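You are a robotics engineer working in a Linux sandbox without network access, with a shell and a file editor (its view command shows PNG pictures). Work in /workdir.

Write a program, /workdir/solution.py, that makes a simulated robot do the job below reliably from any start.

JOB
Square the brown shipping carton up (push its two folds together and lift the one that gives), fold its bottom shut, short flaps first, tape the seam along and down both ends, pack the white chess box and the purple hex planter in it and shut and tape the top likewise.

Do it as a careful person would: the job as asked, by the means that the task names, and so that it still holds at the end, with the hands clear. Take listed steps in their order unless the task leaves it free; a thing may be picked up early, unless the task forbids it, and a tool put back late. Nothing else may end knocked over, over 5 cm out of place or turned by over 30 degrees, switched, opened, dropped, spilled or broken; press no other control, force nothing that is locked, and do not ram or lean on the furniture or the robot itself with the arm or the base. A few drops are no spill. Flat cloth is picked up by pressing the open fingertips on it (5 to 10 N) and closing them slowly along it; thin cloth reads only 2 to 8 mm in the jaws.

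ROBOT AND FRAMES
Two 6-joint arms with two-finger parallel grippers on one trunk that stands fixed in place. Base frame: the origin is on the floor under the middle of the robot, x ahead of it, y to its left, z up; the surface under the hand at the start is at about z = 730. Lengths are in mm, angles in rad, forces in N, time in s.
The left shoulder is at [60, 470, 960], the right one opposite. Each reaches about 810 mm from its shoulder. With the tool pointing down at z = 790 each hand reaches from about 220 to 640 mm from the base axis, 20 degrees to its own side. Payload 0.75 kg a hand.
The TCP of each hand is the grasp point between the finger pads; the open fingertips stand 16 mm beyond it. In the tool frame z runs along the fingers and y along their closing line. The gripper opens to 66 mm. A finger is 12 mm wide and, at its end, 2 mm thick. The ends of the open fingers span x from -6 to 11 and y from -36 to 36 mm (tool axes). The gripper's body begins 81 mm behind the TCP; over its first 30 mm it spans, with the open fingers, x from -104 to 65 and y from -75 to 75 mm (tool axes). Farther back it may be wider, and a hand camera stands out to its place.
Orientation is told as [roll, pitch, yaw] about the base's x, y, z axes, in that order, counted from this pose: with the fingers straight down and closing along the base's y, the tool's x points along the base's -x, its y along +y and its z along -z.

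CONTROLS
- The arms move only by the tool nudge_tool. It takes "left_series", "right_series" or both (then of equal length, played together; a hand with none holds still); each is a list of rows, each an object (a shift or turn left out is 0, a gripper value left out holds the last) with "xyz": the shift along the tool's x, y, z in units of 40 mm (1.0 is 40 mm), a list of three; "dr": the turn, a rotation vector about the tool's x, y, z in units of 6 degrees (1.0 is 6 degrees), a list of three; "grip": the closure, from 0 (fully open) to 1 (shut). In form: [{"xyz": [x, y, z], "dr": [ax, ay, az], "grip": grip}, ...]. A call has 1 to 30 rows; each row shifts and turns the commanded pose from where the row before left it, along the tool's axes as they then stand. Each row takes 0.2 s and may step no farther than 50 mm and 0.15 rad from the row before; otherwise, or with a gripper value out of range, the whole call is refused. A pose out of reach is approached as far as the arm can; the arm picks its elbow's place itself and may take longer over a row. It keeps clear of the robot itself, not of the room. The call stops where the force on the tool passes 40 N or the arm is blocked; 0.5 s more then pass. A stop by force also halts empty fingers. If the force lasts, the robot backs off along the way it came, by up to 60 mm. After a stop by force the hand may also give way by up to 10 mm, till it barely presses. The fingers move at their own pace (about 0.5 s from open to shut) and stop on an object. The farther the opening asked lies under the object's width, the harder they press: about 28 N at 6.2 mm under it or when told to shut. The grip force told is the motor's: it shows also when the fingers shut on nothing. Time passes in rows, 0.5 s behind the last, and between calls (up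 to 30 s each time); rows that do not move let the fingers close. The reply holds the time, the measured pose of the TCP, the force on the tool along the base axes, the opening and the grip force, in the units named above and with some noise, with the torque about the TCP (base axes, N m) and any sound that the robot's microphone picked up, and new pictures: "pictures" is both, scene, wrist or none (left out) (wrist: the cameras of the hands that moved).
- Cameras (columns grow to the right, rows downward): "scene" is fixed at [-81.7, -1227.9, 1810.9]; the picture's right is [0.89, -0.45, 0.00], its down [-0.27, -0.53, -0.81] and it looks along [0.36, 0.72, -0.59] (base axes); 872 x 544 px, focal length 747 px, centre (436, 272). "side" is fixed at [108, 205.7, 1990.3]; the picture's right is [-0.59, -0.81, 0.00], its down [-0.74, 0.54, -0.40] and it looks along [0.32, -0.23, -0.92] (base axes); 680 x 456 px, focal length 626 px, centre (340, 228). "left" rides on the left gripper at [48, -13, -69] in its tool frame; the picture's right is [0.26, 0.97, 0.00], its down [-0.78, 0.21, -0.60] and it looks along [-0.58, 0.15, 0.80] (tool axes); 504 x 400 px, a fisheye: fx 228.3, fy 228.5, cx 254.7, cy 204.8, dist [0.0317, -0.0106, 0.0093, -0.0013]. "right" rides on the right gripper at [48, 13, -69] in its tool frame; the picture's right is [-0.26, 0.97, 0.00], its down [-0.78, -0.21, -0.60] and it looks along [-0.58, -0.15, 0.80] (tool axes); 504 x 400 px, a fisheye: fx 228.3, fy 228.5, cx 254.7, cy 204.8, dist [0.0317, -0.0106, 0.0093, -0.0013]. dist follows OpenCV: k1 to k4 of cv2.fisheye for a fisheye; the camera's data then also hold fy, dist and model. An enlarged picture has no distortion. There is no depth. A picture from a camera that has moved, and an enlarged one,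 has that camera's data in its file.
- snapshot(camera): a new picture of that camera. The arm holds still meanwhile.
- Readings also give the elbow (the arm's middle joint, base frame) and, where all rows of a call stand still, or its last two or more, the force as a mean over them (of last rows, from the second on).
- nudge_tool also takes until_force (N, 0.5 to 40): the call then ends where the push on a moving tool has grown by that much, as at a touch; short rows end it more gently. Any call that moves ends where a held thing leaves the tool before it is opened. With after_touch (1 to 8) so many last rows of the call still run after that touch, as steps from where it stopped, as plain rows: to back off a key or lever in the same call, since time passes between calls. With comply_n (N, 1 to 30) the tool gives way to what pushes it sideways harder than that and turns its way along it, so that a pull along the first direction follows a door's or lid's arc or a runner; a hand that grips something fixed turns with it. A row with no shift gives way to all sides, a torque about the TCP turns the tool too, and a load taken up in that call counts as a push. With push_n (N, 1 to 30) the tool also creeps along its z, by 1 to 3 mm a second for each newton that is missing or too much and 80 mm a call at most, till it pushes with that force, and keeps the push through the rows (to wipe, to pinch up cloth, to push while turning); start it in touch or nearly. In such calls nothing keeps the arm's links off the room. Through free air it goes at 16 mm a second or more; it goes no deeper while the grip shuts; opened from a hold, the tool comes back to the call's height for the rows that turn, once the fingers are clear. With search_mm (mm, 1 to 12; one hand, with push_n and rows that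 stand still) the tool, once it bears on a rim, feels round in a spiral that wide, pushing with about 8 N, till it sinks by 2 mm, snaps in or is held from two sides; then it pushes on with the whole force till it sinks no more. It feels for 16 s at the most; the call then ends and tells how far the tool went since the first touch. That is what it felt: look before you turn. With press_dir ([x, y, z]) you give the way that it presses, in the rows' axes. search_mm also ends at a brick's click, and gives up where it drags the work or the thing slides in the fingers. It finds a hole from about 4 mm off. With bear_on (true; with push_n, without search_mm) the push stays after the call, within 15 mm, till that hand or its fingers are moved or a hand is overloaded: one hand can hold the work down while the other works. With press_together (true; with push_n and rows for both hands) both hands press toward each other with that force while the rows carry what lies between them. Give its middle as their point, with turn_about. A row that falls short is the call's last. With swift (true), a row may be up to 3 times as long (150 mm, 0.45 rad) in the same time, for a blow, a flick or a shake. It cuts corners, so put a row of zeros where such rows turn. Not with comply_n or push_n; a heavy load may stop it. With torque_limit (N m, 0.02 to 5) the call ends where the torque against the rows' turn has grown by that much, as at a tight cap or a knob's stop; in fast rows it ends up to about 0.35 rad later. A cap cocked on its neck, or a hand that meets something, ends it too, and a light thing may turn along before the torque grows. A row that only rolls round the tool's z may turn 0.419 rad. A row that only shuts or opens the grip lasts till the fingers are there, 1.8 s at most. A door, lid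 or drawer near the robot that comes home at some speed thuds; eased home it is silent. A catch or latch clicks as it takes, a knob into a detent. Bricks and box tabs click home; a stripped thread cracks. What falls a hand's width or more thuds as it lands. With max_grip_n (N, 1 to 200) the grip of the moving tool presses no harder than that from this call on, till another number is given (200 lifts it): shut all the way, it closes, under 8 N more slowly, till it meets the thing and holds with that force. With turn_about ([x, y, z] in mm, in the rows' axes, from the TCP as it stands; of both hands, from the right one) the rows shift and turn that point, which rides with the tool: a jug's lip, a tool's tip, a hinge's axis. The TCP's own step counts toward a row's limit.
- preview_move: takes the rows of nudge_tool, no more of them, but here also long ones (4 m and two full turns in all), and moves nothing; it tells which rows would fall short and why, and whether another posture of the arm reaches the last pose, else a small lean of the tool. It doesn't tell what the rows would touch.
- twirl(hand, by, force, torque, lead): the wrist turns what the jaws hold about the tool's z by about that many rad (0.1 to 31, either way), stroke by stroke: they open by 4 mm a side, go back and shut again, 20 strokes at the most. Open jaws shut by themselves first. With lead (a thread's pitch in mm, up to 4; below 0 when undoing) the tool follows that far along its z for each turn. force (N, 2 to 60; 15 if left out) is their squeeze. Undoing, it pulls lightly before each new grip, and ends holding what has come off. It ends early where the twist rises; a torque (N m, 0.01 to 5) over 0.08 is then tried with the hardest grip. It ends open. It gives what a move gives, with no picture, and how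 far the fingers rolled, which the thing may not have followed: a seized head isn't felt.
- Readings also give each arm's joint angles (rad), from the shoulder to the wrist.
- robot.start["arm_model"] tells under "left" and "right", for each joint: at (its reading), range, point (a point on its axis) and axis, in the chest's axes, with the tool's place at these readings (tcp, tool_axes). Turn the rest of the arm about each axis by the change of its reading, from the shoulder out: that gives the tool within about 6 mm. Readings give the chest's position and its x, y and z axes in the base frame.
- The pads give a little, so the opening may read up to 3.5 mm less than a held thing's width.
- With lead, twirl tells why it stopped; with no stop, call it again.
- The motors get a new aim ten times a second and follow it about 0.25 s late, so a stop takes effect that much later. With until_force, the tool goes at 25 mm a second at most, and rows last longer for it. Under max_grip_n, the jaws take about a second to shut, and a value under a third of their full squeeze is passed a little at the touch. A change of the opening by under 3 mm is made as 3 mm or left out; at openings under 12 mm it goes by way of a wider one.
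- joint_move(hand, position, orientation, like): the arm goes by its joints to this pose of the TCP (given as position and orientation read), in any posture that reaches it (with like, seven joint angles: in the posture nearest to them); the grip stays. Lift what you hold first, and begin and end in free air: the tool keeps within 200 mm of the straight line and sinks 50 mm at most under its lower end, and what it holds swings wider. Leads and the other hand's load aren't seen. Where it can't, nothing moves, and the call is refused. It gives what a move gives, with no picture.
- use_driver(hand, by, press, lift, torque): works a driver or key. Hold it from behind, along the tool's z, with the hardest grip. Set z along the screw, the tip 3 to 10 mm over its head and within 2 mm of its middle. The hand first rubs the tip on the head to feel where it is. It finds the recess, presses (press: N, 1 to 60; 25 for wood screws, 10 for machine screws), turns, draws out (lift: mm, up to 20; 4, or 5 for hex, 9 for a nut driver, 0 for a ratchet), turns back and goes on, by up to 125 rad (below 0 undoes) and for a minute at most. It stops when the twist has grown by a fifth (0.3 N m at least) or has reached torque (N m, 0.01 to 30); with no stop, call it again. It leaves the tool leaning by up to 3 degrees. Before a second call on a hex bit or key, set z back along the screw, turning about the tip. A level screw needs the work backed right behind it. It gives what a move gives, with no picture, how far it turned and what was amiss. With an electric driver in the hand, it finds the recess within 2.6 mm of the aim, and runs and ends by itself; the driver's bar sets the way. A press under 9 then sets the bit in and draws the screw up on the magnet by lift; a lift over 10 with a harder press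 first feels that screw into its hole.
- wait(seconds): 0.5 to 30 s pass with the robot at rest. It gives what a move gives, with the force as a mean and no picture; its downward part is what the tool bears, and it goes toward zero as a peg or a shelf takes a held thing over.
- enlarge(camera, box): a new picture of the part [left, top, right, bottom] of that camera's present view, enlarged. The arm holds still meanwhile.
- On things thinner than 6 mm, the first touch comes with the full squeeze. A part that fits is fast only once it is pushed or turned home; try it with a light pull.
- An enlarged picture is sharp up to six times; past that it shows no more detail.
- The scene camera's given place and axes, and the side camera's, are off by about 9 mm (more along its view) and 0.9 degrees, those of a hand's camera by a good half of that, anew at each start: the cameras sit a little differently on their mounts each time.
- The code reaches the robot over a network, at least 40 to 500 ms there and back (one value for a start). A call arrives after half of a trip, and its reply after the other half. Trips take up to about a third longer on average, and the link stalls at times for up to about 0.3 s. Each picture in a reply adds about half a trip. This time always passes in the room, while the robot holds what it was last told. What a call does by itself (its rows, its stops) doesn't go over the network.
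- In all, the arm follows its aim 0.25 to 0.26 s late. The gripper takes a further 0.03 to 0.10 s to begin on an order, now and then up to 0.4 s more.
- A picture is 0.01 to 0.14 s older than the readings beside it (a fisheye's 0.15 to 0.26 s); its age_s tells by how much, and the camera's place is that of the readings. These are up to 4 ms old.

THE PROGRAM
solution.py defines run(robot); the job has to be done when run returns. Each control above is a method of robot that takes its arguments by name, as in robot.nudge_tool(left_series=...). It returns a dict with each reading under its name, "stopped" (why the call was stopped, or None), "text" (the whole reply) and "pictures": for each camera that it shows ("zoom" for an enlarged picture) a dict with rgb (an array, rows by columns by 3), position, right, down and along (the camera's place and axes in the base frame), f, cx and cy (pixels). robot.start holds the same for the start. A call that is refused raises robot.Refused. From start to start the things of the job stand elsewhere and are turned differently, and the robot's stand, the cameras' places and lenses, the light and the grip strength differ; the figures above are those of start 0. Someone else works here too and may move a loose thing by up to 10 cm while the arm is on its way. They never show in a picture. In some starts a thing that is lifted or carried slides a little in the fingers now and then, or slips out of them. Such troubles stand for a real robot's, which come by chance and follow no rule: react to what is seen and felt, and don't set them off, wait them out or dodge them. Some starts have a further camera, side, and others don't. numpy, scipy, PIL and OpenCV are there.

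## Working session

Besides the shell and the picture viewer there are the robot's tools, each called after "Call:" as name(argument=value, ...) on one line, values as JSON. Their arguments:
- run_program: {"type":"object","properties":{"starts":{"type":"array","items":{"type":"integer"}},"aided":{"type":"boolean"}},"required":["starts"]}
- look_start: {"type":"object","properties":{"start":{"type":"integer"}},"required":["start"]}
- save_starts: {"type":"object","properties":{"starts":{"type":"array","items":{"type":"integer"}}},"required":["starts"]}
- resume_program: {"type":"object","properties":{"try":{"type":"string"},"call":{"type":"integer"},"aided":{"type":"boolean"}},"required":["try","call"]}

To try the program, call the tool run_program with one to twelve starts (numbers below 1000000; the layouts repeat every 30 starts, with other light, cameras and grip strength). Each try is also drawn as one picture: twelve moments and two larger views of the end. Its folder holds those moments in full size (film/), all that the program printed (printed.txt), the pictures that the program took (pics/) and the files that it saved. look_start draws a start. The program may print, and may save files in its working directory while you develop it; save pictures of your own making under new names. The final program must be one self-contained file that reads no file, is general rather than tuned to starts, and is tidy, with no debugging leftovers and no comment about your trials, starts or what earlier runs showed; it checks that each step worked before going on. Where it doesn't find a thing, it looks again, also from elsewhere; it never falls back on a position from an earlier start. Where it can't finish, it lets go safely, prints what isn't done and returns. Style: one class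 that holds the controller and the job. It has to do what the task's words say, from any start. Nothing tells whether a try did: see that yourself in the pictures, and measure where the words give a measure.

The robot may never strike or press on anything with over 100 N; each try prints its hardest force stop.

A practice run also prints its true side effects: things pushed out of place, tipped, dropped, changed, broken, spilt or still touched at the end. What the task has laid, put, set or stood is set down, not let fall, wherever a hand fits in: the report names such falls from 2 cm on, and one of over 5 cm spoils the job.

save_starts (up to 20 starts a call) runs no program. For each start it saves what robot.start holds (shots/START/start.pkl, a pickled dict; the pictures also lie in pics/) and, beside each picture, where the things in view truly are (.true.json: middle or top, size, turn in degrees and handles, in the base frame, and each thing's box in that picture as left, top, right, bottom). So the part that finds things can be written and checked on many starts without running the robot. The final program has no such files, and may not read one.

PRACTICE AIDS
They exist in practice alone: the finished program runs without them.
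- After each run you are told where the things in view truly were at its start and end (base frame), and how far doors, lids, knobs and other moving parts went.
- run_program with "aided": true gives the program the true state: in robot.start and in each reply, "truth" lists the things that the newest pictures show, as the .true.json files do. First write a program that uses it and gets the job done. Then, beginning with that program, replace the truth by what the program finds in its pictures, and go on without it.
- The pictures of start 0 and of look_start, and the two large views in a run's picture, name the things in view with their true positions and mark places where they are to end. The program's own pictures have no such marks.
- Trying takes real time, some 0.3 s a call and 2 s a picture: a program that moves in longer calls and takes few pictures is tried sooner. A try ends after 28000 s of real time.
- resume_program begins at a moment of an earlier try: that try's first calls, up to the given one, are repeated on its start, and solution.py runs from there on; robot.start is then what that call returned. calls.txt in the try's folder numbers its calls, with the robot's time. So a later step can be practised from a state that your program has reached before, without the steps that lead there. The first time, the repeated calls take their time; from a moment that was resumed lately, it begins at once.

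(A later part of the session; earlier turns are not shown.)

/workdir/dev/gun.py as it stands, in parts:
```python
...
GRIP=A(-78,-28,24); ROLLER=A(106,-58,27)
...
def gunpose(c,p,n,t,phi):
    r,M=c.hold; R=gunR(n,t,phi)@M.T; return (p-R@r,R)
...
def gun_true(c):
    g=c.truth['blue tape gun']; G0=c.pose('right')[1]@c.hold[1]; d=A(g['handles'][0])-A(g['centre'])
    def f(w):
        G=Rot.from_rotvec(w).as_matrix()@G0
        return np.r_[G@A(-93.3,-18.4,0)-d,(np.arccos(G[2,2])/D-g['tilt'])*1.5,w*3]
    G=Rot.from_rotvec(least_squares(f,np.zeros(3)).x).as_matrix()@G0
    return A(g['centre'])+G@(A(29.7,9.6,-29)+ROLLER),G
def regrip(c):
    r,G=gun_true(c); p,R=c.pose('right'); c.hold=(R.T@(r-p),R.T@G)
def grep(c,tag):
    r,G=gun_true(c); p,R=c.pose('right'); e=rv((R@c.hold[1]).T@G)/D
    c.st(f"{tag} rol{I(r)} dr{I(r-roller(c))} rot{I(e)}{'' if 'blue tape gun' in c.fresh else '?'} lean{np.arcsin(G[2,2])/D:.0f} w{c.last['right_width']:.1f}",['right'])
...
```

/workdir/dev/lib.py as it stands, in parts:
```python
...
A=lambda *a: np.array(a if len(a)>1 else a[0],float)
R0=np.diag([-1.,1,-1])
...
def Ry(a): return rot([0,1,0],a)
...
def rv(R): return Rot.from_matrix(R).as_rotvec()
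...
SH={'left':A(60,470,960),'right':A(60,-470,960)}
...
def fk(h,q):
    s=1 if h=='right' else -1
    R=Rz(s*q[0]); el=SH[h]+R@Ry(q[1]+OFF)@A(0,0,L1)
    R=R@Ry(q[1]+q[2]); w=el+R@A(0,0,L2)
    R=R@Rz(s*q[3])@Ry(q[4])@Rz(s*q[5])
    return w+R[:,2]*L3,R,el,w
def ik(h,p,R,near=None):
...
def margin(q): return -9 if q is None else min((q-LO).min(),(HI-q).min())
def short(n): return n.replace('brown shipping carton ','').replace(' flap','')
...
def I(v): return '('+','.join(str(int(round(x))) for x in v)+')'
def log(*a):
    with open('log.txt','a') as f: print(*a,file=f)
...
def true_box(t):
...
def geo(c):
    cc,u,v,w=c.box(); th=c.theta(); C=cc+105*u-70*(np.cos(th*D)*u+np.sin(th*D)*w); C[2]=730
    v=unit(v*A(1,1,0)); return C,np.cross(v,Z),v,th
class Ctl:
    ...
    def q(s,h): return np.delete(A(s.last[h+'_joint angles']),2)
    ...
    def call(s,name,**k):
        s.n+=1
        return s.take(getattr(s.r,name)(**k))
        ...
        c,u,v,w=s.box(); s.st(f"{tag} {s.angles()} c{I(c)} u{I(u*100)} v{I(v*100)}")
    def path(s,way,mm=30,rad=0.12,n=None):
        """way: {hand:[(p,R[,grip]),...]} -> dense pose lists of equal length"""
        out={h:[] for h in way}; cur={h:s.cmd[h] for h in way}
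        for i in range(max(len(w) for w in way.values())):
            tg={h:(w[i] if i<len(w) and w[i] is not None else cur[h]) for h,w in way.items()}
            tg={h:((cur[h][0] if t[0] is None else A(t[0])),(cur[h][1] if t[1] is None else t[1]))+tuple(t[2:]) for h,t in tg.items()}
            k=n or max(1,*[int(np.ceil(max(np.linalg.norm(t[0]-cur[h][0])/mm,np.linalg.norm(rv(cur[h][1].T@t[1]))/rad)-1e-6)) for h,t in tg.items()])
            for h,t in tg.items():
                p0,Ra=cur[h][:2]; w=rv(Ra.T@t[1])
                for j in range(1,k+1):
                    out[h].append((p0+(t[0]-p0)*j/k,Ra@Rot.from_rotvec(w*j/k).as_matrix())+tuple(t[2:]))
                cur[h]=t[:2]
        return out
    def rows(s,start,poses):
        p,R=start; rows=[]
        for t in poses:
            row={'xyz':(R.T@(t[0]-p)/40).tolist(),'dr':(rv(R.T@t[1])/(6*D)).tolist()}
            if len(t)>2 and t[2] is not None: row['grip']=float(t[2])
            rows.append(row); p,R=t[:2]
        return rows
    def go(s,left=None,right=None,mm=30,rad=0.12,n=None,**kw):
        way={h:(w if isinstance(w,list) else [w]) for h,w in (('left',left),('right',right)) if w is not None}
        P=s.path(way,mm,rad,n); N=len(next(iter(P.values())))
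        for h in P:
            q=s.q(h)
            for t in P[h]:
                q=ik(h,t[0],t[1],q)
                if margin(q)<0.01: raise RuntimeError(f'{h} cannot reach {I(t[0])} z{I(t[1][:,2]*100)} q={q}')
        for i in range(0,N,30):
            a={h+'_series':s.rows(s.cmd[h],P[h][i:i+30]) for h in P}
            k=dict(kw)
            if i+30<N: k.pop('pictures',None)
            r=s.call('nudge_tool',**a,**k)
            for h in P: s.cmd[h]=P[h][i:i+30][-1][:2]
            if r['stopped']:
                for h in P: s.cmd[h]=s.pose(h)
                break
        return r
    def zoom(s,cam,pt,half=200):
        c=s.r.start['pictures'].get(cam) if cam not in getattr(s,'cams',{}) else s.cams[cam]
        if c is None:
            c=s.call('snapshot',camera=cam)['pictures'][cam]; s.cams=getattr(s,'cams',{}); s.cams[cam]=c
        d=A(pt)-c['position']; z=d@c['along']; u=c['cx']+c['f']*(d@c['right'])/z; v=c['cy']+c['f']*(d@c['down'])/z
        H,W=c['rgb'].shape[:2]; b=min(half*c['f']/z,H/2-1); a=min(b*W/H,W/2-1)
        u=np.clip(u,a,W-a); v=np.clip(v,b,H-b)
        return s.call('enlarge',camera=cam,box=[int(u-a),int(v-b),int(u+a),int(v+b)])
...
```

Call:
run_program(starts=[0], aided=true)

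```text
start 0: the program ran to its end; ended at 49 s after 37 calls; force stops 0; side effects: order gun is still touched; picture: runs/019_start0/film.png
truly, at the start (base frame, mm): white chess box middle [529.0, 107.0, 749.0], turned -51.0 degrees; brown shipping carton inside top [405.0, -76.0, 803.0], turned -123.0 degrees; purple hex planter middle [491.0, 216.0, 751.0], turned -12.0 degrees; brown shipping carton back bottom flap middle [294.0, -171.0, 741.0], turned to 0.0 degrees (shut 90.0, open 0.0); brown shipping carton front bottom flap middle [370.0, -53.0, 732.0], turned to 0.0 degrees (shut 90.0, open 0.0); brown shipping carton left bottom flap middle [393.0, -26.0, 738.0], turned to 0.0 degrees (shut 90.0, open 0.0); brown shipping carton back wall middle [366.0, -218.0, 741.0], turned to 178.0 degrees (shut 90.0, open 0.0); brown shipping carton right bottom flap middle [278.0, -202.0, 734.0], turned to -0.0 degrees (shut 90.0, open 0.0); brown shipping carton left wall middle [462.0, -71.0, 738.0], turned to 2.0 degrees (shut 90.0, open 0.0); brown shipping carton right wall middle [347.0, -247.0, 734.0], turned to 2.0 degrees (shut 90.0, open 0.0); brown shipping carton back top flap middle [439.0, -265.0, 741.0], turned to 0.0 degrees (shut 90.0, open 0.0); brown shipping carton front top flap middle [515.0, -148.0, 732.0], turned to 0.0 degrees (shut 90.0, open 0.0); brown shipping carton left top flap middle [531.0, -116.0, 738.0], turned to 0.0 degrees (shut 90.0, open 0.0); brown shipping carton right top flap middle [416.0, -292.0, 734.0], turned to -0.0 degrees (shut 90.0, open 0.0)
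truly, at the end (base frame, mm): brown shipping carton middle [443.0, -101.0, 732.0], turned -123.0 degrees; white chess box middle [529.0, 107.0, 749.0], turned -51.0 degrees; brown shipping carton inside top [405.0, -76.0, 803.0], turned -123.0 degrees; purple hex planter middle [491.0, 216.0, 751.0], turned -12.0 degrees; blue tape gun middle [453.0, -475.0, 938.0], turned 1.0 degrees; brown shipping carton left bottom flap middle [393.0, -26.0, 738.0], turned to 0.0 degrees (shut 90.0, open 0.0); brown shipping carton left wall middle [462.0, -71.0, 738.0], turned to 2.0 degrees (shut 90.0, open 0.0); brown shipping carton front bottom flap middle [370.0, -53.0, 732.0], turned to 0.0 degrees (shut 90.0, open 0.0); brown shipping carton left top flap middle [531.0, -116.0, 738.0], turned to 0.0 degrees (shut 90.0, open 0.0); brown shipping carton front top flap middle [515.0, -148.0, 732.0], turned to 0.0 degrees (shut 90.0, open 0.0); brown shipping carton back bottom flap middle [294.0, -171.0, 741.0], turned to 0.0 degrees (shut 90.0, open 0.0); brown shipping carton back wall middle [366.0, -218.0, 741.0], turned to 178.0 degrees (shut 90.0, open 0.0); brown shipping carton right bottom flap middle [278.0, -202.0, 734.0], turned to -0.0 degrees (shut 90.0, open 0.0); brown shipping carton right top flap middle [416.0, -292.0, 734.0], turned to -0.1 degrees (shut 90.0, open 0.0); brown shipping carton right wall middle [347.0, -247.0, 734.0], turned to 2.0 degrees (shut 90.0, open 0.0); brown shipping carton back top flap middle [439.0, -265.0, 740.0], turned to 0.5 degrees (shut 90.0, open 0.0)
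truly, parts that move: brown shipping carton back bottom flap turns from 90 (shut) to 0 (open) degrees: 0 at the start, 0 to 0 on the way, 0 at the end; brown shipping carton front bottom flap turns from 90 (shut) to 0 (open) degrees: 0 at the start, 0 to 0 on the way, 0 at the end; brown shipping carton left bottom flap turns from 90 (shut) to 0 (open) degrees: 0 at the start, 0 to 0 on the way, 0 at the end; brown shipping carton back wall turns from 90 (shut) to 0 (open) degrees: 178 at the start, 178 to 178 on the way, 178 at the end; brown shipping carton right bottom flap turns from 90 (shut) to 0 (open) degrees: -0 at the start, -0 to -0 on the way, -0 at the end; brown shipping carton left wall turns from 90 (shut) to 0 (open) degrees: 2 at the start, 2 to 2 on the way, 2 at the end; brown shipping carton right wall turns from 90 (shut) to 0 (open) degrees: 2 at the start, 2 to 2 on the way, 2 at the end; brown shipping carton back top flap turns from 90 (shut) to 0 (open) degrees: 0 at the start, 0 to 0.6 on the way, 0.5 at the end
```

```bash
cd /workdir; tools/lg; tools/mont.py L left zoom -c 4 -w 400 -r 1 100
```

```text
[8 t=13.5] grip rol(771,-546,757) dr(3,-8,8) rot(-2,-1,-5) lean90 w22.6 |r p(584,-512,750) e(-5,12,-3) F(-12,3,8) 
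[9 t=15.9] lift rol(740,-541,813) dr(2,-1,-35) rot(2,11,-3) lean76 w21.8 |r p(554,-513,854) e(-5,3,-20) F(12,-2,-8) 
[10 t=21.8] up rol(432,-220,795) dr(-23,-7,-5) rot(-5,-5,0) lean6 w21.8 |r p(482,-218,991) e(0,-2,-13) F(11,3,-6) 
[11 t=22.8] up rol(453,-209,783) dr(-4,-1,1) rot(-6,0,0) lean-0 w21.8 |r p(493,-226,980) e(-2,2,-1) F(0,1,1) 
[12 t=23.8] z15 rol(461,-205,769) dr(2,5,1) rot(3,1,0) lean-1 w21.8 |r p(498,-231,965) e(1,-1,0) F(3,0,1) 
[13 t=24.5] z5 rol(461,-206,761) dr(1,3,1) rot(1,1,0) lean-1 w21.8 |r p(498,-231,956) e(1,-2,2) F(1,-1,3) 
[14 t=25.4] z-2 rol(463,-205,761) dr(-2,1,2) rot(1,0,0) lean-1 w21.8 |r p(500,-230,956) e(3,-1,8) F(2,0,6) 
[15 t=26.2] z-8 rol(462,-207,761) dr(-7,-4,2) rot(0,-2,0) lean-0 w21.8 |r p(501,-230,956) e(5,0,14) F(2,0,8) 
[17 t=30.9] d15 rol(452,-200,761) dr(-6,-5,3) rot(0,-2,0) lean-0 w21.8 |r p(491,-223,955) e(7,-1,13) F(7,1,7) 
[18 t=31.9] d30 rol(437,-190,761) dr(-7,-3,3) rot(2,-2,-1) lean0 w21.8 |r p(478,-215,955) e(8,0,13) F(7,1,8) 
[19 t=33.3] d60 rol(413,-176,760) dr(-4,-4,3) rot(3,-2,0) lean0 w21.8 |r p(452,-200,954) e(7,0,12) F(7,1,6) 
[20 t=34.6] d90 rol(386,-162,761) dr(-6,-5,4) rot(0,-2,0) lean-0 w21.8 |r p(426,-184,953) e(7,0,11) F(7,2,6) 
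['back bottom', 'back top', 'back wall', 'blue tape gun', 'brown shipping carton', 'front bottom', 'front top', 'inside', 'left bottom', 'left top', 'left wall', 'purple hex planter', 'right bottom', 'right top', 'right wall', 'white chess box']
[23 t=36.3] ph15 rol(367,-157,760) dr(-15,-3,3) rot(7,-4,-3) lean4 w22.6 |r p(462,-207,934) e(1,3,10) F(-6,-1,5) 

[25 t=37.8] ph30 rol(358,-166,760) dr(-19,-12,3) rot(6,-6,-4) lean7 w22.6 |r p(497,-227,902) e(-2,4,8) F(-8,0,4) 

[27 t=39.0] ph45 rol(361,-169,780) dr(-20,-16,3) rot(9,-8,-4) lean10 w22.6 |r p(528,-240,884) e(-1,8,12) F(-8,0,9) 

[29 t=40.1] ph55 rol(368,-173,801) dr(-20,-17,2) rot(9,-8,-4) lean10 w22.6 |r p(548,-251,874) e(1,8,12) F(-8,0,8) 

[31 t=40.9] ph60 rol(370,-173,805) dr(-15,-12,-4) rot(7,-5,-3) lean8 w22.2 |r p(550,-259,871) e(2,0,6) F(-8,-1,5) 

[33 t=42.1] ph60 rol(352,-162,806) dr(-15,-12,-4) rot(7,-5,-3) lean8 w22.2 |r p(532,-251,870) e(9,-6,5) F(10,-2,3) 

[37 t=48.3] off rol(587,-522,916) dr(-4,23,-3) rot(0,2,3) lean77 w21.8 |r p(397,-497,941) e(-3,3,-9) F(10,1,-4) 
/workdir/runs/019_start0 11 (1600, 951)
```

View /workdir/view/a.png

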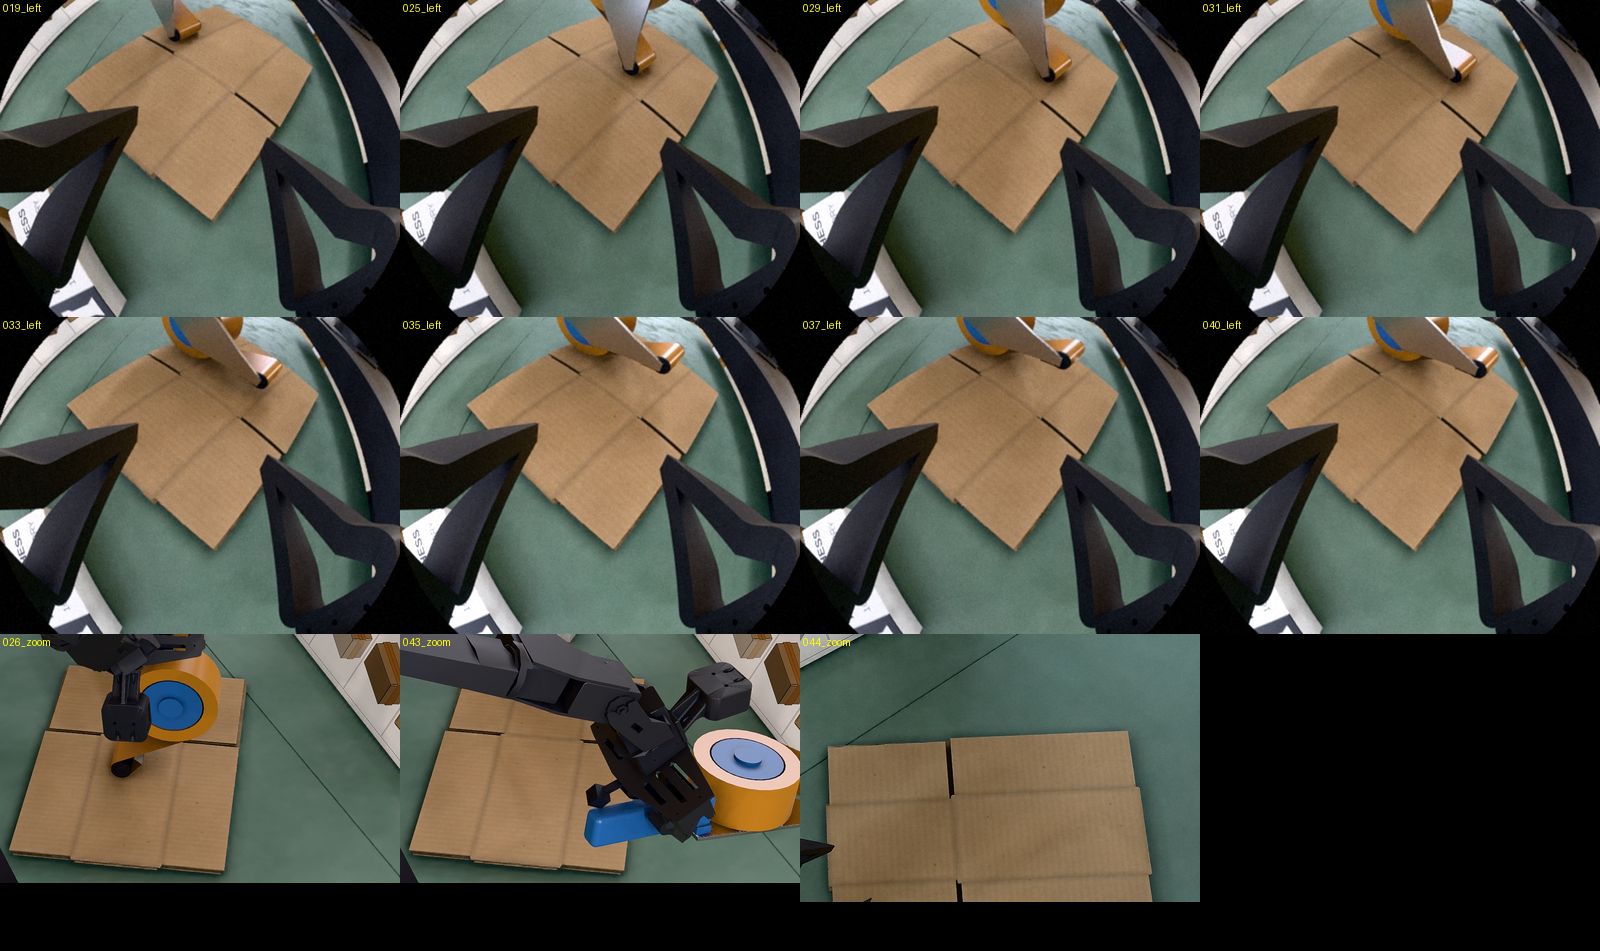

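```bash
cd /workdir
sed -i 's/A(29.7,9.6,-29)+ROLLER/A(35,9.6,-29)+ROLLER/' dev/gun.py
cat > solution.py <<'E'
import sys; sys.path.insert(0,'/workdir/dev')
from gun import *
def run(robot):
    c=Ctl(robot); c.call('snapshot',camera='scene'); R=Ry(-36*D)@R0; c.hold=(R.T@(ROLLER-GRIP),R.T); regrip(c)
    C,u,v,th=geo(c); n=-Z; z=Z*(13+11.5)
    for P,t,ph,L in ((C+u*110+v*112+z,-u,-45,120),(C+u*70-v*40+z,-v,25,60),(C-u*140+v*50+z-Z*3,-v,-20,70)):
        try:
            c.go(right=[(c.cmd['right'][0]+Z*30,None),gunpose(c,P+Z*40,n,t,ph)]); grep(c,'up'); regrip(c)
            c.go(right=gunpose(c,P+Z*10,n,t,ph),mm=10); regrip(c)
            c.go(right=gunpose(c,P-Z*22,n,t,ph),mm=8); grep(c,'press'); c.call('wait',seconds=1)
            c.go(right=gunpose(c,P-Z*22+t*L,n,t,ph),mm=5); grep(c,'rolled'); log(c.last['text'][-300:])
            c.zoom('side',P,150); c.zoom('scene',P,150)
        except RuntimeError as e: log(e)
    c.go(right=[(c.cmd['right'][0]+Z*70,None),(A(400,-500,950),R)]); c.zoom('side',C,200); grep(c,'off'); log(sorted(c.fresh))
E
```

```text
(no output)
```

Call:
resume_program(try="019_start0", call=11, aided=true)

```text
start 0: the program ran to its end; ended at 41 s after 16 calls; force stops 0; side effects: order gun is still touched; picture: runs/020_start0/film.png
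truly, at the start (base frame, mm): white chess box middle [529.0, 107.0, 749.0], turned -51.0 degrees; brown shipping carton inside top [405.0, -76.0, 803.0], turned -123.0 degrees; purple hex planter middle [491.0, 216.0, 751.0], turned -12.0 degrees; brown shipping carton back bottom flap middle [294.0, -171.0, 741.0], turned to 0.0 degrees (shut 90.0, open 0.0); brown shipping carton front bottom flap middle [370.0, -53.0, 732.0], turned to 0.0 degrees (shut 90.0, open 0.0); brown shipping carton left bottom flap middle [393.0, -26.0, 738.0], turned to 0.0 degrees (shut 90.0, open 0.0); brown shipping carton back wall middle [366.0, -218.0, 741.0], turned to 178.0 degrees (shut 90.0, open 0.0); brown shipping carton right bottom flap middle [278.0, -202.0, 734.0], turned to -0.0 degrees (shut 90.0, open 0.0); brown shipping carton left wall middle [462.0, -71.0, 738.0], turned to 2.0 degrees (shut 90.0, open 0.0); brown shipping carton right wall middle [347.0, -247.0, 734.0], turned to 2.0 degrees (shut 90.0, open 0.0); brown shipping carton back top flap middle [439.0, -265.0, 741.0], turned to 0.0 degrees (shut 90.0, open 0.0); brown shipping carton front top flap middle [515.0, -148.0, 732.0], turned to 0.0 degrees (shut 90.0, open 0.0); brown shipping carton left top flap middle [531.0, -116.0, 738.0], turned to 0.0 degrees (shut 90.0, open 0.0); brown shipping carton right top flap middle [416.0, -292.0, 734.0], turned to -0.0 degrees (shut 90.0, open 0.0)
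truly, at the end (base frame, mm): brown shipping carton middle [443.0, -101.0, 732.0], turned -123.0 degrees; white chess box middle [529.0, 107.0, 749.0], turned -51.0 degrees; brown shipping carton inside top [405.0, -76.0, 803.0], turned -123.0 degrees; purple hex planter middle [491.0, 216.0, 751.0], turned -12.0 degrees; blue tape gun middle [418.0, -311.0, 903.0], turned 175.0 degrees; brown shipping carton back top flap middle [439.0, -265.0, 740.0], turned to 0.5 degrees (shut 90.0, open 0.0); brown shipping carton right top flap middle [416.0, -292.0, 734.0], turned to -0.1 degrees (shut 90.0, open 0.0); brown shipping carton back wall middle [366.0, -218.0, 741.0], turned to 178.0 degrees (shut 90.0, open 0.0); brown shipping carton right wall middle [347.0, -247.0, 734.0], turned to 2.0 degrees (shut 90.0, open 0.0); brown shipping carton front top flap middle [515.0, -148.0, 732.0], turned to 0.0 degrees (shut 90.0, open 0.0); brown shipping carton right bottom flap middle [278.0, -202.0, 734.0], turned to -0.0 degrees (shut 90.0, open 0.0); brown shipping carton back bottom flap middle [294.0, -171.0, 741.0], turned to 0.0 degrees (shut 90.0, open 0.0); brown shipping carton left top flap middle [531.0, -116.0, 738.0], turned to 0.0 degrees (shut 90.0, open 0.0); brown shipping carton left wall middle [462.0, -71.0, 738.0], turned to 2.0 degrees (shut 90.0, open 0.0); brown shipping carton front bottom flap middle [370.0, -53.0, 732.0], turned to 0.0 degrees (shut 90.0, open 0.0); brown shipping carton left bottom flap middle [393.0, -26.0, 738.0], turned to 0.0 degrees (shut 90.0, open 0.0)
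truly, parts that move: brown shipping carton back bottom flap turns from 90 (shut) to 0 (open) degrees: 0 at the start, 0 to 0 on the way, 0 at the end; brown shipping carton front bottom flap turns from 90 (shut) to 0 (open) degrees: 0 at the start, 0 to 0 on the way, 0 at the end; brown shipping carton left bottom flap turns from 90 (shut) to 0 (open) degrees: 0 at the start, 0 to 0 on the way, 0 at the end; brown shipping carton back wall turns from 90 (shut) to 0 (open) degrees: 178 at the start, 178 to 178 on the way, 178 at the end; brown shipping carton right bottom flap turns from 90 (shut) to 0 (open) degrees: -0 at the start, -0 to -0 on the way, -0 at the end; brown shipping carton left wall turns from 90 (shut) to 0 (open) degrees: 2 at the start, 2 to 2 on the way, 2 at the end; brown shipping carton right wall turns from 90 (shut) to 0 (open) degrees: 2 at the start, 2 to 2 on the way, 2 at the end; brown shipping carton back top flap turns from 90 (shut) to 0 (open) degrees: 0 at the start, 0 to 0.5 on the way, 0.5 at the end
```

```bash
cd /workdir; tools/lg; tools/mont.py L zoom -c 4 -w 400 -r 1 100
```

```text
[2 t=24.6] up rol(465,-245,788) dr(7,-4,4) rot(2,1,2) lean7 w21.8 |r p(493,-233,988) e(11,14,20) F(10,4,-5) a84 
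[4 t=27.3] press rol(436,-215,757) dr(-4,0,0) rot(-3,0,-1) lean6 w21.8 |r p(466,-208,957) e(-18,42,57) F(2,-3,5) a84 
right cannot reach (524,-187,900) z(45,-83,-32) q=[ 0.88  1.11  0.73  1.99 -1.83  1.08]
[6 t=32.8] up rol(347,-316,812) dr(4,-20,-12) rot(2,-6,-6) lean-23 w21.8 |r p(498,-286,953) e(83,2,-4) F(-19,-2,-1) a71 
[8 t=35.1] press rol(329,-282,767) dr(5,-6,-6) rot(-1,-3,1) lean-27 w21.8 |r p(476,-272,918) e(67,12,7) F(2,0,0) a71 
[10 t=39.6] rolled rol(273,-313,770) dr(4,-10,-4) rot(-1,-3,0) lean-28 w21.8 |r p(425,-300,914) e(66,-50,3) F(12,1,-11) a72 
21.8
right_grip_force: 25.1
right_joint angles: [0.028, 0.901, 0.0, 1.438, 1.182, 2.1, 1.162]
right_elbow: [332.2, -462.0, 1100.1]
right joints allow a turn about the tool's z of: [1.745, -4.189]
chest position: [0.1, 0.2, 959.8]
chest axes: [[1.0, 0.0, -0.0001], [0.0, 1.0, 0.0], [0.0001, 0.0, 1.0]]
right cannot reach (453,-92,990) z(67,65,-36) q=[ 0.76  0.2   2.02  3.09  0.28 -0.36]
[16 t=41.2] off rol(295,-332,822) dr(6,-6,-4) rot(1,-3,1) lean-27 w21.8 |r p(447,-324,966) e(47,176,16) F(-1,0,-10) a149 
['back bottom', 'back top', 'back wall', 'blue tape gun', 'brown shipping carton', 'front bottom', 'front top', 'inside', 'left bottom', 'left top', 'left wall', 'purple hex planter', 'right bottom', 'right top', 'right wall', 'white chess box']
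/workdir/runs/020_start0 3 (1200, 268)
```

View /workdir/view/a.png

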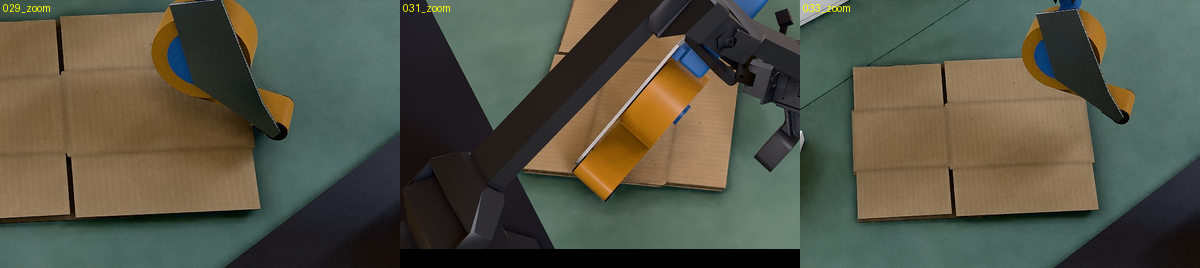

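```bash
cd /workdir; cut -c1-420 runs/020_start0/calls.txt | sed -n 11,18p; ls runs/020_start0
```

```text
11 22.8 s nudge_tool
12 22.8 s snapshot
13 24.6 s nudge_tool
14 26.0 s nudge_tool
15 27.3 s nudge_tool
16 28.9 s wait
17 32.8 s nudge_tool
18 33.7 s nudge_tool
calls.txt
film
film.png
log.txt
pics
printed.txt
solution.py
```

```bash
cd /workdir; cat > solution.py <<'E'
import sys; sys.path.insert(0,'/workdir/dev')
from gun import *
def run(robot):
    c=Ctl(robot); c.call('snapshot',camera='scene'); R=Ry(-36*D)@R0; c.hold=(R.T@(ROLLER-GRIP),R.T); regrip(c)
    C,u,v,th=geo(c); n=-Z; z=Z*(13+11.5)
    P,t,ph,L=(C+u*110+v*112+z,-u,-45,120)
    way=[(c.cmd['right'][0]+Z*30,None),gunpose(c,P+Z*40,n,t,ph)]
    PP=c.path({'right':way})['right']; q=c.q('right')
    for x in PP: q=ik('right',x[0],x[1],q); log(q)
    log(c.call('preview_move',right_series=c.rows(c.cmd['right'],PP))['text'])
    c.go(right=way); log(c.last['text'][:900],c.last['stopped'],c.q('right'))
E
```

```text
(no output)
```

Call:
resume_program(try="019_start0", call=11, aided=true)

```text
start 0: the program ran to its end; ended at 25 s after 3 calls; force stops 0; side effects: order gun is still touched; picture: runs/021_start0/film.png
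truly, at the start (base frame, mm): white chess box middle [529.0, 107.0, 749.0], turned -51.0 degrees; brown shipping carton inside top [405.0, -76.0, 803.0], turned -123.0 degrees; purple hex planter middle [491.0, 216.0, 751.0], turned -12.0 degrees; brown shipping carton back bottom flap middle [294.0, -171.0, 741.0], turned to 0.0 degrees (shut 90.0, open 0.0); brown shipping carton front bottom flap middle [370.0, -53.0, 732.0], turned to 0.0 degrees (shut 90.0, open 0.0); brown shipping carton left bottom flap middle [393.0, -26.0, 738.0], turned to 0.0 degrees (shut 90.0, open 0.0); brown shipping carton back wall middle [366.0, -218.0, 741.0], turned to 178.0 degrees (shut 90.0, open 0.0); brown shipping carton right bottom flap middle [278.0, -202.0, 734.0], turned to -0.0 degrees (shut 90.0, open 0.0); brown shipping carton left wall middle [462.0, -71.0, 738.0], turned to 2.0 degrees (shut 90.0, open 0.0); brown shipping carton right wall middle [347.0, -247.0, 734.0], turned to 2.0 degrees (shut 90.0, open 0.0); brown shipping carton back top flap middle [439.0, -265.0, 741.0], turned to 0.0 degrees (shut 90.0, open 0.0); brown shipping carton front top flap middle [515.0, -148.0, 732.0], turned to 0.0 degrees (shut 90.0, open 0.0); brown shipping carton left top flap middle [531.0, -116.0, 738.0], turned to 0.0 degrees (shut 90.0, open 0.0); brown shipping carton right top flap middle [416.0, -292.0, 734.0], turned to -0.0 degrees (shut 90.0, open 0.0)
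truly, at the end (base frame, mm): white chess box middle [529.0, 107.0, 749.0], turned -51.0 degrees; brown shipping carton inside top [405.0, -76.0, 803.0], turned -123.0 degrees; purple hex planter middle [491.0, 216.0, 751.0], turned -12.0 degrees; blue tape gun middle [495.0, -254.0, 933.0], turned -85.0 degrees; brown shipping carton back top flap middle [439.0, -265.0, 741.0], turned to 0.0 degrees (shut 90.0, open 0.0); brown shipping carton front top flap middle [515.0, -148.0, 732.0], turned to 0.0 degrees (shut 90.0, open 0.0); brown shipping carton right top flap middle [416.0, -292.0, 734.0], turned to -0.0 degrees (shut 90.0, open 0.0); brown shipping carton left top flap middle [531.0, -116.0, 738.0], turned to 0.0 degrees (shut 90.0, open 0.0); brown shipping carton back wall middle [366.0, -218.0, 741.0], turned to 178.0 degrees (shut 90.0, open 0.0); brown shipping carton right wall middle [347.0, -247.0, 734.0], turned to 2.0 degrees (shut 90.0, open 0.0); brown shipping carton left wall middle [462.0, -71.0, 738.0], turned to 2.0 degrees (shut 90.0, open 0.0); brown shipping carton back bottom flap middle [294.0, -171.0, 741.0], turned to 0.0 degrees (shut 90.0, open 0.0); brown shipping carton front bottom flap middle [370.0, -53.0, 732.0], turned to 0.0 degrees (shut 90.0, open 0.0); brown shipping carton right bottom flap middle [278.0, -202.0, 734.0], turned to -0.0 degrees (shut 90.0, open 0.0); brown shipping carton left bottom flap middle [393.0, -26.0, 738.0], turned to 0.0 degrees (shut 90.0, open 0.0); carton leaflet middle [794.0, -164.0, 863.0], turned -94.0 degrees
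truly, parts that move: brown shipping carton back bottom flap turns from 90 (shut) to 0 (open) degrees: 0 at the start, 0 to 0 on the way, 0 at the end; brown shipping carton front bottom flap turns from 90 (shut) to 0 (open) degrees: 0 at the start, 0 to 0 on the way, 0 at the end; brown shipping carton left bottom flap turns from 90 (shut) to 0 (open) degrees: 0 at the start, 0 to 0 on the way, 0 at the end; brown shipping carton back wall turns from 90 (shut) to 0 (open) degrees: 178 at the start, 178 to 178 on the way, 178 at the end; brown shipping carton right bottom flap turns from 90 (shut) to 0 (open) degrees: -0 at the start, -0 to -0 on the way, -0 at the end; brown shipping carton left wall turns from 90 (shut) to 0 (open) degrees: 2 at the start, 2 to 2 on the way, 2 at the end; brown shipping carton right wall turns from 90 (shut) to 0 (open) degrees: 2 at the start, 2 to 2 on the way, 2 at the end; brown shipping carton back top flap turns from 90 (shut) to 0 (open) degrees: 0 at the start, 0 to 0 on the way, 0 at the end
```

```bash
cd /workdir; tools/lg
```

```text
[0.3  0.09 1.97 1.3  0.59 1.44]
[0.35 0.05 2.   1.24 0.43 1.54]
[0.41 0.03 2.03 1.06 0.28 1.76]
[0.48 0.02 2.04 0.49 0.16 2.38]
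[ 0.55  0.02  2.04  2.57 -0.18  0.33]
[ 0.61  0.04  2.02  2.14 -0.31  0.8 ]
[ 0.67  0.07  2.    2.01 -0.46  0.98]
[ 0.72  0.11  1.97  1.96 -0.62  1.08]
[ 0.77  0.16  1.92  1.94 -0.77  1.13]
[ 0.81  0.21  1.87  1.94 -0.91  1.17]
[ 0.84  0.27  1.8   1.95 -1.05  1.2 ]
[ 0.86  0.34  1.73  1.95 -1.19  1.22]
[ 0.87  0.41  1.66  1.97 -1.32  1.23]
[ 0.88  0.49  1.57  1.97 -1.44  1.24]
[ 0.88  0.57  1.48  1.98 -1.56  1.25]
[ 0.88  0.64  1.38  1.98 -1.68  1.24]
[ 0.87  0.73  1.28  1.98 -1.8   1.24]
right hand would fall short: row 5, 6, 7, 8, 9, 10, 11, 12, 13, 14, 15, 16, 17 (row 5: the arm can't take that pose from this posture; short by 3.0 mm and 0.087 rad; another posture of the arm reaches the last pose)
clock: 24.7
left_position: [299.0, 299.8, 1050.3]
left_orientation: [0.012, 0.012, -0.002]
left_force: [1.7, -2.9, 1.1]
left_torque: [0.0, 0.05, 0.06]
left_width: 65.9
left_grip_force: 0.0
left_joint angles: [0.621, -0.206, 0.0, 1.829, -0.002, 1.536, 0.618]
left_elbow: [58.1, 472.1, 1265.9]
right_position: [492.3, -233.3, 986.7]
right_orientation: [0.283, 0.874, -2.25]
right_force: [8.3, 2.7, -5.8]
right_torque: [0.08, 0.2, 0.06]
right_width: 21.8
right_grip_force: 26.4
right_joint angles: [0.487, 0.049, 0.0, 2.033, 0.213, 0.155, 2.674]
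right_elbow: [126.1, -435.0, 1257.1]
right hand out of reach, approached as far as the arm can: row 5 (row 5: the arm can't take that pose from this posture; short by 3.0 mm and 0.087 rad)
right joints allow a turn about the tool's z of: [0.524, -5.76]
chest position: [0.2, 0.2, 959.8]
chest axes: [[1.0, 0.0, -0.0001], [0.0, 1.0, 0.0], [0.0001, 0.0, 1.0]] None [0.49 0.05 2.03 0.21 0.15 2.67]
```

```bash
cd /workdir
python3 - <<'E'
s=open('dev/lib.py').read()
s=s.replace("""                q=ik(h,t[0],t[1],q)
                if margin(q)<0.01: raise RuntimeError(f'{h} cannot reach {I(t[0])} z{I(t[1][:,2]*100)} q={q}')
""","""                q0,q=q,ik(h,t[0],t[1])
                if margin(q)<0.01 or np.abs(q-q0).max()>1.0: raise RuntimeError(f'{h} cannot reach {I(t[0])} z{I(t[1][:,2]*100)} q={q} from {q0}')
""")
s=s.replace("""            if r['stopped']:
""","""            if 'out of reach' in r['text'] or 'fell short' in r['text']:
                log('SHORT',[l for l in r['text'].split('\\n') if 'reach' in l or 'short' in l]); r['stopped']=r['stopped'] or 'short'
            if r['stopped']:
""")
s=s.replace("def path(s,way,mm=30,rad=0.12,n=None):","def path(s,way,mm=30,rad=0.12,n=None,joint=False):")
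s=s.replace("""            k=n or max(1,""","""            if joint:
                Q={h:(ik(h,*cur[h]),ik(h,*t[:2])) for h,t in tg.items()}
                for h,(a,b) in Q.items():
                    if margin(b)<0.01: raise RuntimeError(f'{h} cannot reach {I(tg[h][0])} z{I(tg[h][1][:,2]*100)} q={b}')
                k=1
                while True:
                    PP={h:[fk(h,a+(b-a)*j/k)[:2] for j in range(k+1)] for h,(a,b) in Q.items()}
                    if all(np.linalg.norm(x[0]-y[0])<=mm and np.linalg.norm(rv(x[1].T@y[1]))<=rad for L in PP.values() for x,y in zip(L,L[1:])) and all(np.abs(b-a).max()/k<.25 for a,b in Q.values()): break
                    k+=1
                for h,t in tg.items(): out[h]+=[x+tuple(t[2:]) for x in PP[h][1:]]; cur[h]=t[:2]
                continue
            k=n or max(1,""")
s=s.replace("def go(s,left=None,right=None,mm=30,rad=0.12,n=None,**kw):","def go(s,left=None,right=None,mm=30,rad=0.12,n=None,joint=False,**kw):").replace("P=s.path(way,mm,rad,n);","P=s.path(way,mm,rad,n,joint);")
open('dev/lib.py','w').write(s)
E
cat > solution.py <<'E'
import sys; sys.path.insert(0,'/workdir/dev')
from gun import *
def run(robot):
    c=Ctl(robot); c.call('snapshot',camera='scene'); R=Ry(-36*D)@R0; c.hold=(R.T@(ROLLER-GRIP),R.T); regrip(c)
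    C,u,v,th=geo(c); n=-Z; z=Z*(13+11.5); t=-v
    for P,ph,L in ((C+u*100+v*100+z,-45,100),(C+u*40+v*100+z,25,100),(C-u*130+v*100+z-Z*3,-20,120)):
        try:
            c.go(right=[(c.cmd['right'][0]+Z*30,None),gunpose(c,P+Z*40,n,t,ph)],joint=True); regrip(c)
            c.go(right=gunpose(c,P+Z*10,n,t,ph),mm=10); regrip(c)
            c.go(right=gunpose(c,P-Z*25,n,t,ph),mm=8); grep(c,'press'); c.call('wait',seconds=1)
            c.go(right=gunpose(c,P-Z*25+t*L,n,t,ph),mm=5); grep(c,'rolled')
            c.zoom('side',P,150); c.zoom('scene',P,150)
        except RuntimeError as e: log(e)
    c.go(right=[(c.cmd['right'][0]+Z*70,None),(A(400,-500,950),R)],joint=True); c.zoom('side',C,200); grep(c,'off'); log(sorted(c.fresh))
E
```

```text
(no output)
```

Call:
resume_program(try="019_start0", call=11, aided=true)

```text
start 0: the program ran to its end; ended at 71 s after 19 calls; force stops 1, the hardest at 42 N; side effects: order gun is still touched; picture: runs/022_start0/film.png
truly, at the start (base frame, mm): white chess box middle [529.0, 107.0, 749.0], turned -51.0 degrees; brown shipping carton inside top [405.0, -76.0, 803.0], turned -123.0 degrees; purple hex planter middle [491.0, 216.0, 751.0], turned -12.0 degrees; brown shipping carton back bottom flap middle [294.0, -171.0, 741.0], turned to 0.0 degrees (shut 90.0, open 0.0); brown shipping carton front bottom flap middle [370.0, -53.0, 732.0], turned to 0.0 degrees (shut 90.0, open 0.0); brown shipping carton left bottom flap middle [393.0, -26.0, 738.0], turned to 0.0 degrees (shut 90.0, open 0.0); brown shipping carton back wall middle [366.0, -218.0, 741.0], turned to 178.0 degrees (shut 90.0, open 0.0); brown shipping carton right bottom flap middle [278.0, -202.0, 734.0], turned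 to -0.0 degrees (shut 90.0, open 0.0); brown shipping carton left wall middle [462.0, -71.0, 738.0], turned to 2.0 degrees (shut 90.0, open 0.0); brown shipping carton right wall middle [347.0, -247.0, 734.0], turned to 2.0 degrees (shut 90.0, open 0.0); brown shipping carton back top flap middle [439.0, -265.0, 741.0], turned to 0.0 degrees (shut 90.0, open 0.0); brown shipping carton front top flap middle [515.0, -148.0, 732.0], turned to 0.0 degrees (shut 90.0, open 0.0); brown shipping carton left top flap middle [531.0, -116.0, 738.0], turned to 0.0 degrees (shut 90.0, open 0.0); brown shipping carton right top flap middle [416.0, -292.0, 734.0], turned to -0.0 degrees (shut 90.0, open 0.0)
truly, at the end (base frame, mm): white chess box middle [762.0, 213.0, 56.0], turned 157.0 degrees; brown shipping carton inside top [544.0, 103.0, 803.0], turned -131.0 degrees; purple hex planter middle [491.0, 216.0, 751.0], turned -12.0 degrees; blue tape gun middle [441.0, -469.0, 943.0], turned 3.0 degrees; brown shipping carton left bottom flap middle [538.0, 154.0, 738.0], turned to 0.0 degrees (shut 90.0, open 0.0); brown shipping carton front bottom flap middle [512.0, 130.0, 732.0], turned to 0.0 degrees (shut 90.0, open 0.0); brown shipping carton back bottom flap middle [421.0, 24.0, 741.0], turned to 0.0 degrees (shut 90.0, open 0.0); brown shipping carton right top flap middle [526.0, -112.0, 734.0], turned to -0.1 degrees (shut 90.0, open 0.0)
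truly, parts that move: brown shipping carton back bottom flap turns from 90 (shut) to 0 (open) degrees: 0 at the start, 0 to 0 on the way, 0 at the end; brown shipping carton front bottom flap turns from 90 (shut) to 0 (open) degrees: 0 at the start, 0 to 0 on the way, 0 at the end; brown shipping carton left bottom flap turns from 90 (shut) to 0 (open) degrees: 0 at the start, 0 to 0 on the way, 0 at the end; brown shipping carton back wall turns from 90 (shut) to 0 (open) degrees: 178 at the start, 178 to 178 on the way, 178 at the end; brown shipping carton right bottom flap turns from 90 (shut) to 0 (open) degrees: -0 at the start, -0 to -0 on the way, 0 at the end; brown shipping carton left wall turns from 90 (shut) to 0 (open) degrees: 2 at the start, 2 to 2 on the way, 2 at the end; brown shipping carton right wall turns from 90 (shut) to 0 (open) degrees: 2 at the start, 2 to 2 on the way, 2 at the end; brown shipping carton back top flap turns from 90 (shut) to 0 (open) degrees: 0 at the start, 0 to 0.5 on the way, 0.5 at the end
```

```bash
cd /workdir; tools/lg; tools/mont.py L zoom -c 4 -w 400 -r 1 100
```

```text
[5 t=39.0] press rol(436,-328,750) dr(13,-6,12) rot(1,0,6) lean-2 w21.8 |r p(330,-270,891) e(3,4,6) F(-2,3,7) 
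[7 t=45.1] rolled rol(358,-287,751) dr(18,-10,18) rot(1,1,9) lean-2 w21.8 |r p(249,-223,887) e(6,-3,2) F(2,-5,3) 
right cannot reach (424,-317,909) z(71,31,-64) q=[ 0.39 -0.05  2.48  3.02  0.17  0.47] from [ 0.46 -0.07  2.51 -2.69  0.2  -0.06]
[16 t=63.4] press rol(538,-126,753) dr(-8,-13,2) rot(-1,-5,0) lean2 w21.8 |r p(520,-110,939) e(-2,14,24) F(0,3,13) a3 
right cannot reach (480,-96,915) z(63,57,-53) q=[ 0.72  0.37  1.91  3.08  0.15 -0.31] from [ 0.71  0.38  1.9   3.01  0.15 -0.25]
[19 t=70.9] off rol(583,-512,935) dr(1,17,0) rot(1,2,-1) lean87 w21.8 |r p(396,-494,938) e(-4,6,-11) F(10,0,-6) 
['back bottom', 'blue tape gun', 'front bottom', 'inside', 'left bottom', 'purple hex planter', 'right top', 'white chess box']
/workdir/runs/022_start0 3 (1200, 268)
```

View /workdir/view/a.png

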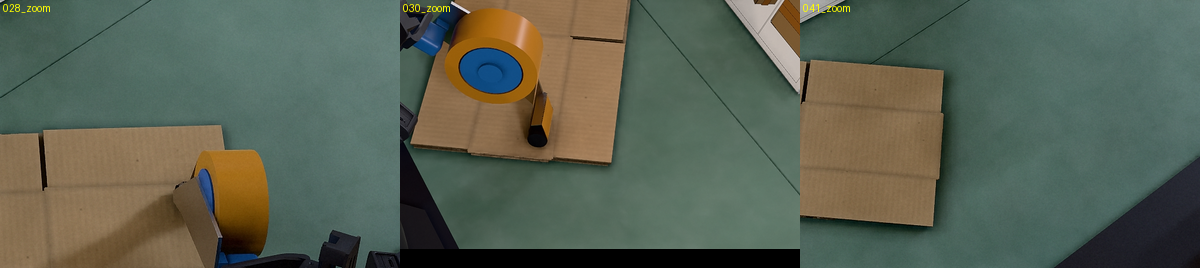

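```bash
cd /workdir
cat > tools/bird.py <<'E'
import pickle,json,sys,numpy as np,cv2
def bird(c,z=730,x0=100,x1=950,y0=-950,y1=600,s=5):
    xs=np.arange(x1,x0,-s); ys=np.arange(y1,y0,-s); P=np.stack(np.broadcast_arrays(xs[:,None],ys[None,:],z),-1)-np.array(c['position'])
    w=P@np.array(c['along']); u=c['cx']+c['f']*(P@np.array(c['right']))/w; v=c['cy']+c['f']*(P@np.array(c['down']))/w
    return cv2.remap(np.ascontiguousarray(c['rgb']),u.astype('f4'),v.astype('f4'),cv2.INTER_LINEAR)
ims=[]
for s in range(30):
    st=pickle.load(open(f'/workdir/shots/{s}/start.pkl','rb')); im=bird(st['pictures']['side'])[:,:,::-1].copy()
    for y in (400,0,-400): cv2.line(im,((600-y)//5,0),((600-y)//5,170),(0,255,255),1)
    for x in (200,600): cv2.line(im,(0,(950-x)//5),(310,(950-x)//5),(0,255,255),1)
    cv2.putText(im,str(s),(2,14),0,.5,(0,0,255),2); ims.append(im)
cv2.imwrite('/workdir/view/a.png',np.vstack([np.hstack(ims[i:i+5]) for i in range(0,30,5)]))
E
python3 tools/bird.py; python3 - <<'E'
import json,glob,sys
sys.path.insert(0,'/workdir/dev')
from lib import *
for s in range(30):
    t={}
    for f in glob.glob(f'/workdir/shots/{s}/pics/*.true.json'):
        d=json.load(open(f)); th=d if isinstance(d,list) else d.get('things',d)
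        for x in th: t[short(x['name'])]=x
    cc,u,v,w,_=true_box(t)
    o=f"{s:2d} flat {I(cc[:2])} u{np.arctan2(u[1],u[0])/D:5.0f}"
    for k in ('white chess box','purple hex planter'):
        if k in t:
            p=A(t[k]['centre']); o+=f" | {k[:1]} {I(p[:2])} {t[k]['yaw']:.0f} L{np.linalg.norm((p-SH['left'])[:2]):.0f} R{np.linalg.norm((p-SH['right'])[:2]):.0f}"
    print(o)
E
```

```text
 0 flat (404,-159) u -123 | w (529,107) -51 L593 R744 | p (491,216) -12 L500 R810
 1 flat (487,-304) u  -68 | w (389,0) -88 L574 R574 | p (534,55) 161 L630 R707
 2 flat (373,-156) u -100 | w (536,98) -46 L604 R741 | p (477,228) -63 L482 R813
 3 flat (543,-309) u -107 | w (612,74) -179 L679 R775 | p (599,181) 30 L612 R845
 4 flat (385,-191) u  153 | w (476,177) -9 L509 R769 | p (361,39) 28 L526 R591
 5 flat (522,-345) u  -94 | w (465,-33) 163 L646 R596 | p (560,63) 94 L645 R731
 6 flat (429,-218) u  -96 | w (484,36) -171 L607 R660 | p (368,166) 110 L433 R707
 7 flat (486,-290) u  -91 | w (558,61) 53 L644 R728 | p (562,281) 47 L536 R903
 8 flat (431,-362) u  -95 | w (447,60) 110 L564 R656 | p (542,-79) 146 L731 R621
 9 flat (515,-240) u  -81 | w (553,51) 75 L647 R717 | p (483,166) -90 L521 R764
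10 flat (471,-332) u -109 | w (435,-31) -29 L626 R577 | p (484,110) 156 L556 R718
11 flat (435,-333) u  -69 | w (517,-56) -80 L697 R617 | p (445,80) 142 L548 R671
12 flat (449,-243) u  -46 | w (521,2) -69 L657 R660 | p (383,89) 168 L499 R646
13 flat (455,-209) u  -98 | w (526,90) -89 L601 R729 | p (325,138) -140 L425 R663
14 flat (601,-353) u  -90 | w (531,-28) -66 L685 R646 | p (538,100) -91 L604 R744
15 flat (443,-146) u  -94 | w (287,148) 63 L394 R658 | p (470,86) 25 L562 R691
16 flat (564,-302) u  -93 | w (502,-5) -13 L649 R642 | p (482,109) 163 L555 R716
17 flat (390,-221) u -136 | w (508,19) -64 L636 R663 | p (421,165) 65 L473 R730
18 flat (498,-203) u  -81 | w (555,123) -62 L605 R772 | p (530,314) 99 L495 R914
19 flat (455,-188) u    0 | w (486,56) 53 L594 R677 | p (463,232) -137 L468 R809
20 flat (419,-176) u  -83 | w (499,151) -10 L543 R761 | p (266,120) 178 L406 R625
21 flat (518,-268) u -101 | w (386,187) 149 L432 R733 | p (482,-18) -35 L645 R618
22 flat (370,-85) u -173 | w (472,127) 31 L536 R725 | p (326,181) -60 L393 R703
23 flat (508,-344) u  -91 | w (441,4) -73 L602 R608 | p (384,174) -52 L439 R721
24 flat (392,-242) u  144 | w (421,58) 5 L548 R640 | p (462,201) 105 L484 R782
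25 flat (441,-237) u -140 | w (415,59) -110 L543 R637 | p (538,141) -96 L580 R776
26 flat (413,-210) u -126 | w (548,33) 145 L655 R701 | p (521,153) 115 L559 R775
27 flat (520,-285) u  -92 | w (467,-20) -62 L637 R607 | p (416,125) -123 L496 R693
28 flat (446,-140) u  162 | w (327,61) 165 L488 R594 | p (487,167) -96 L524 R767
29 flat (418,-154) u  -98 | w (481,171) 139 L516 R767 | p (409,283) 148 L396 R830
```

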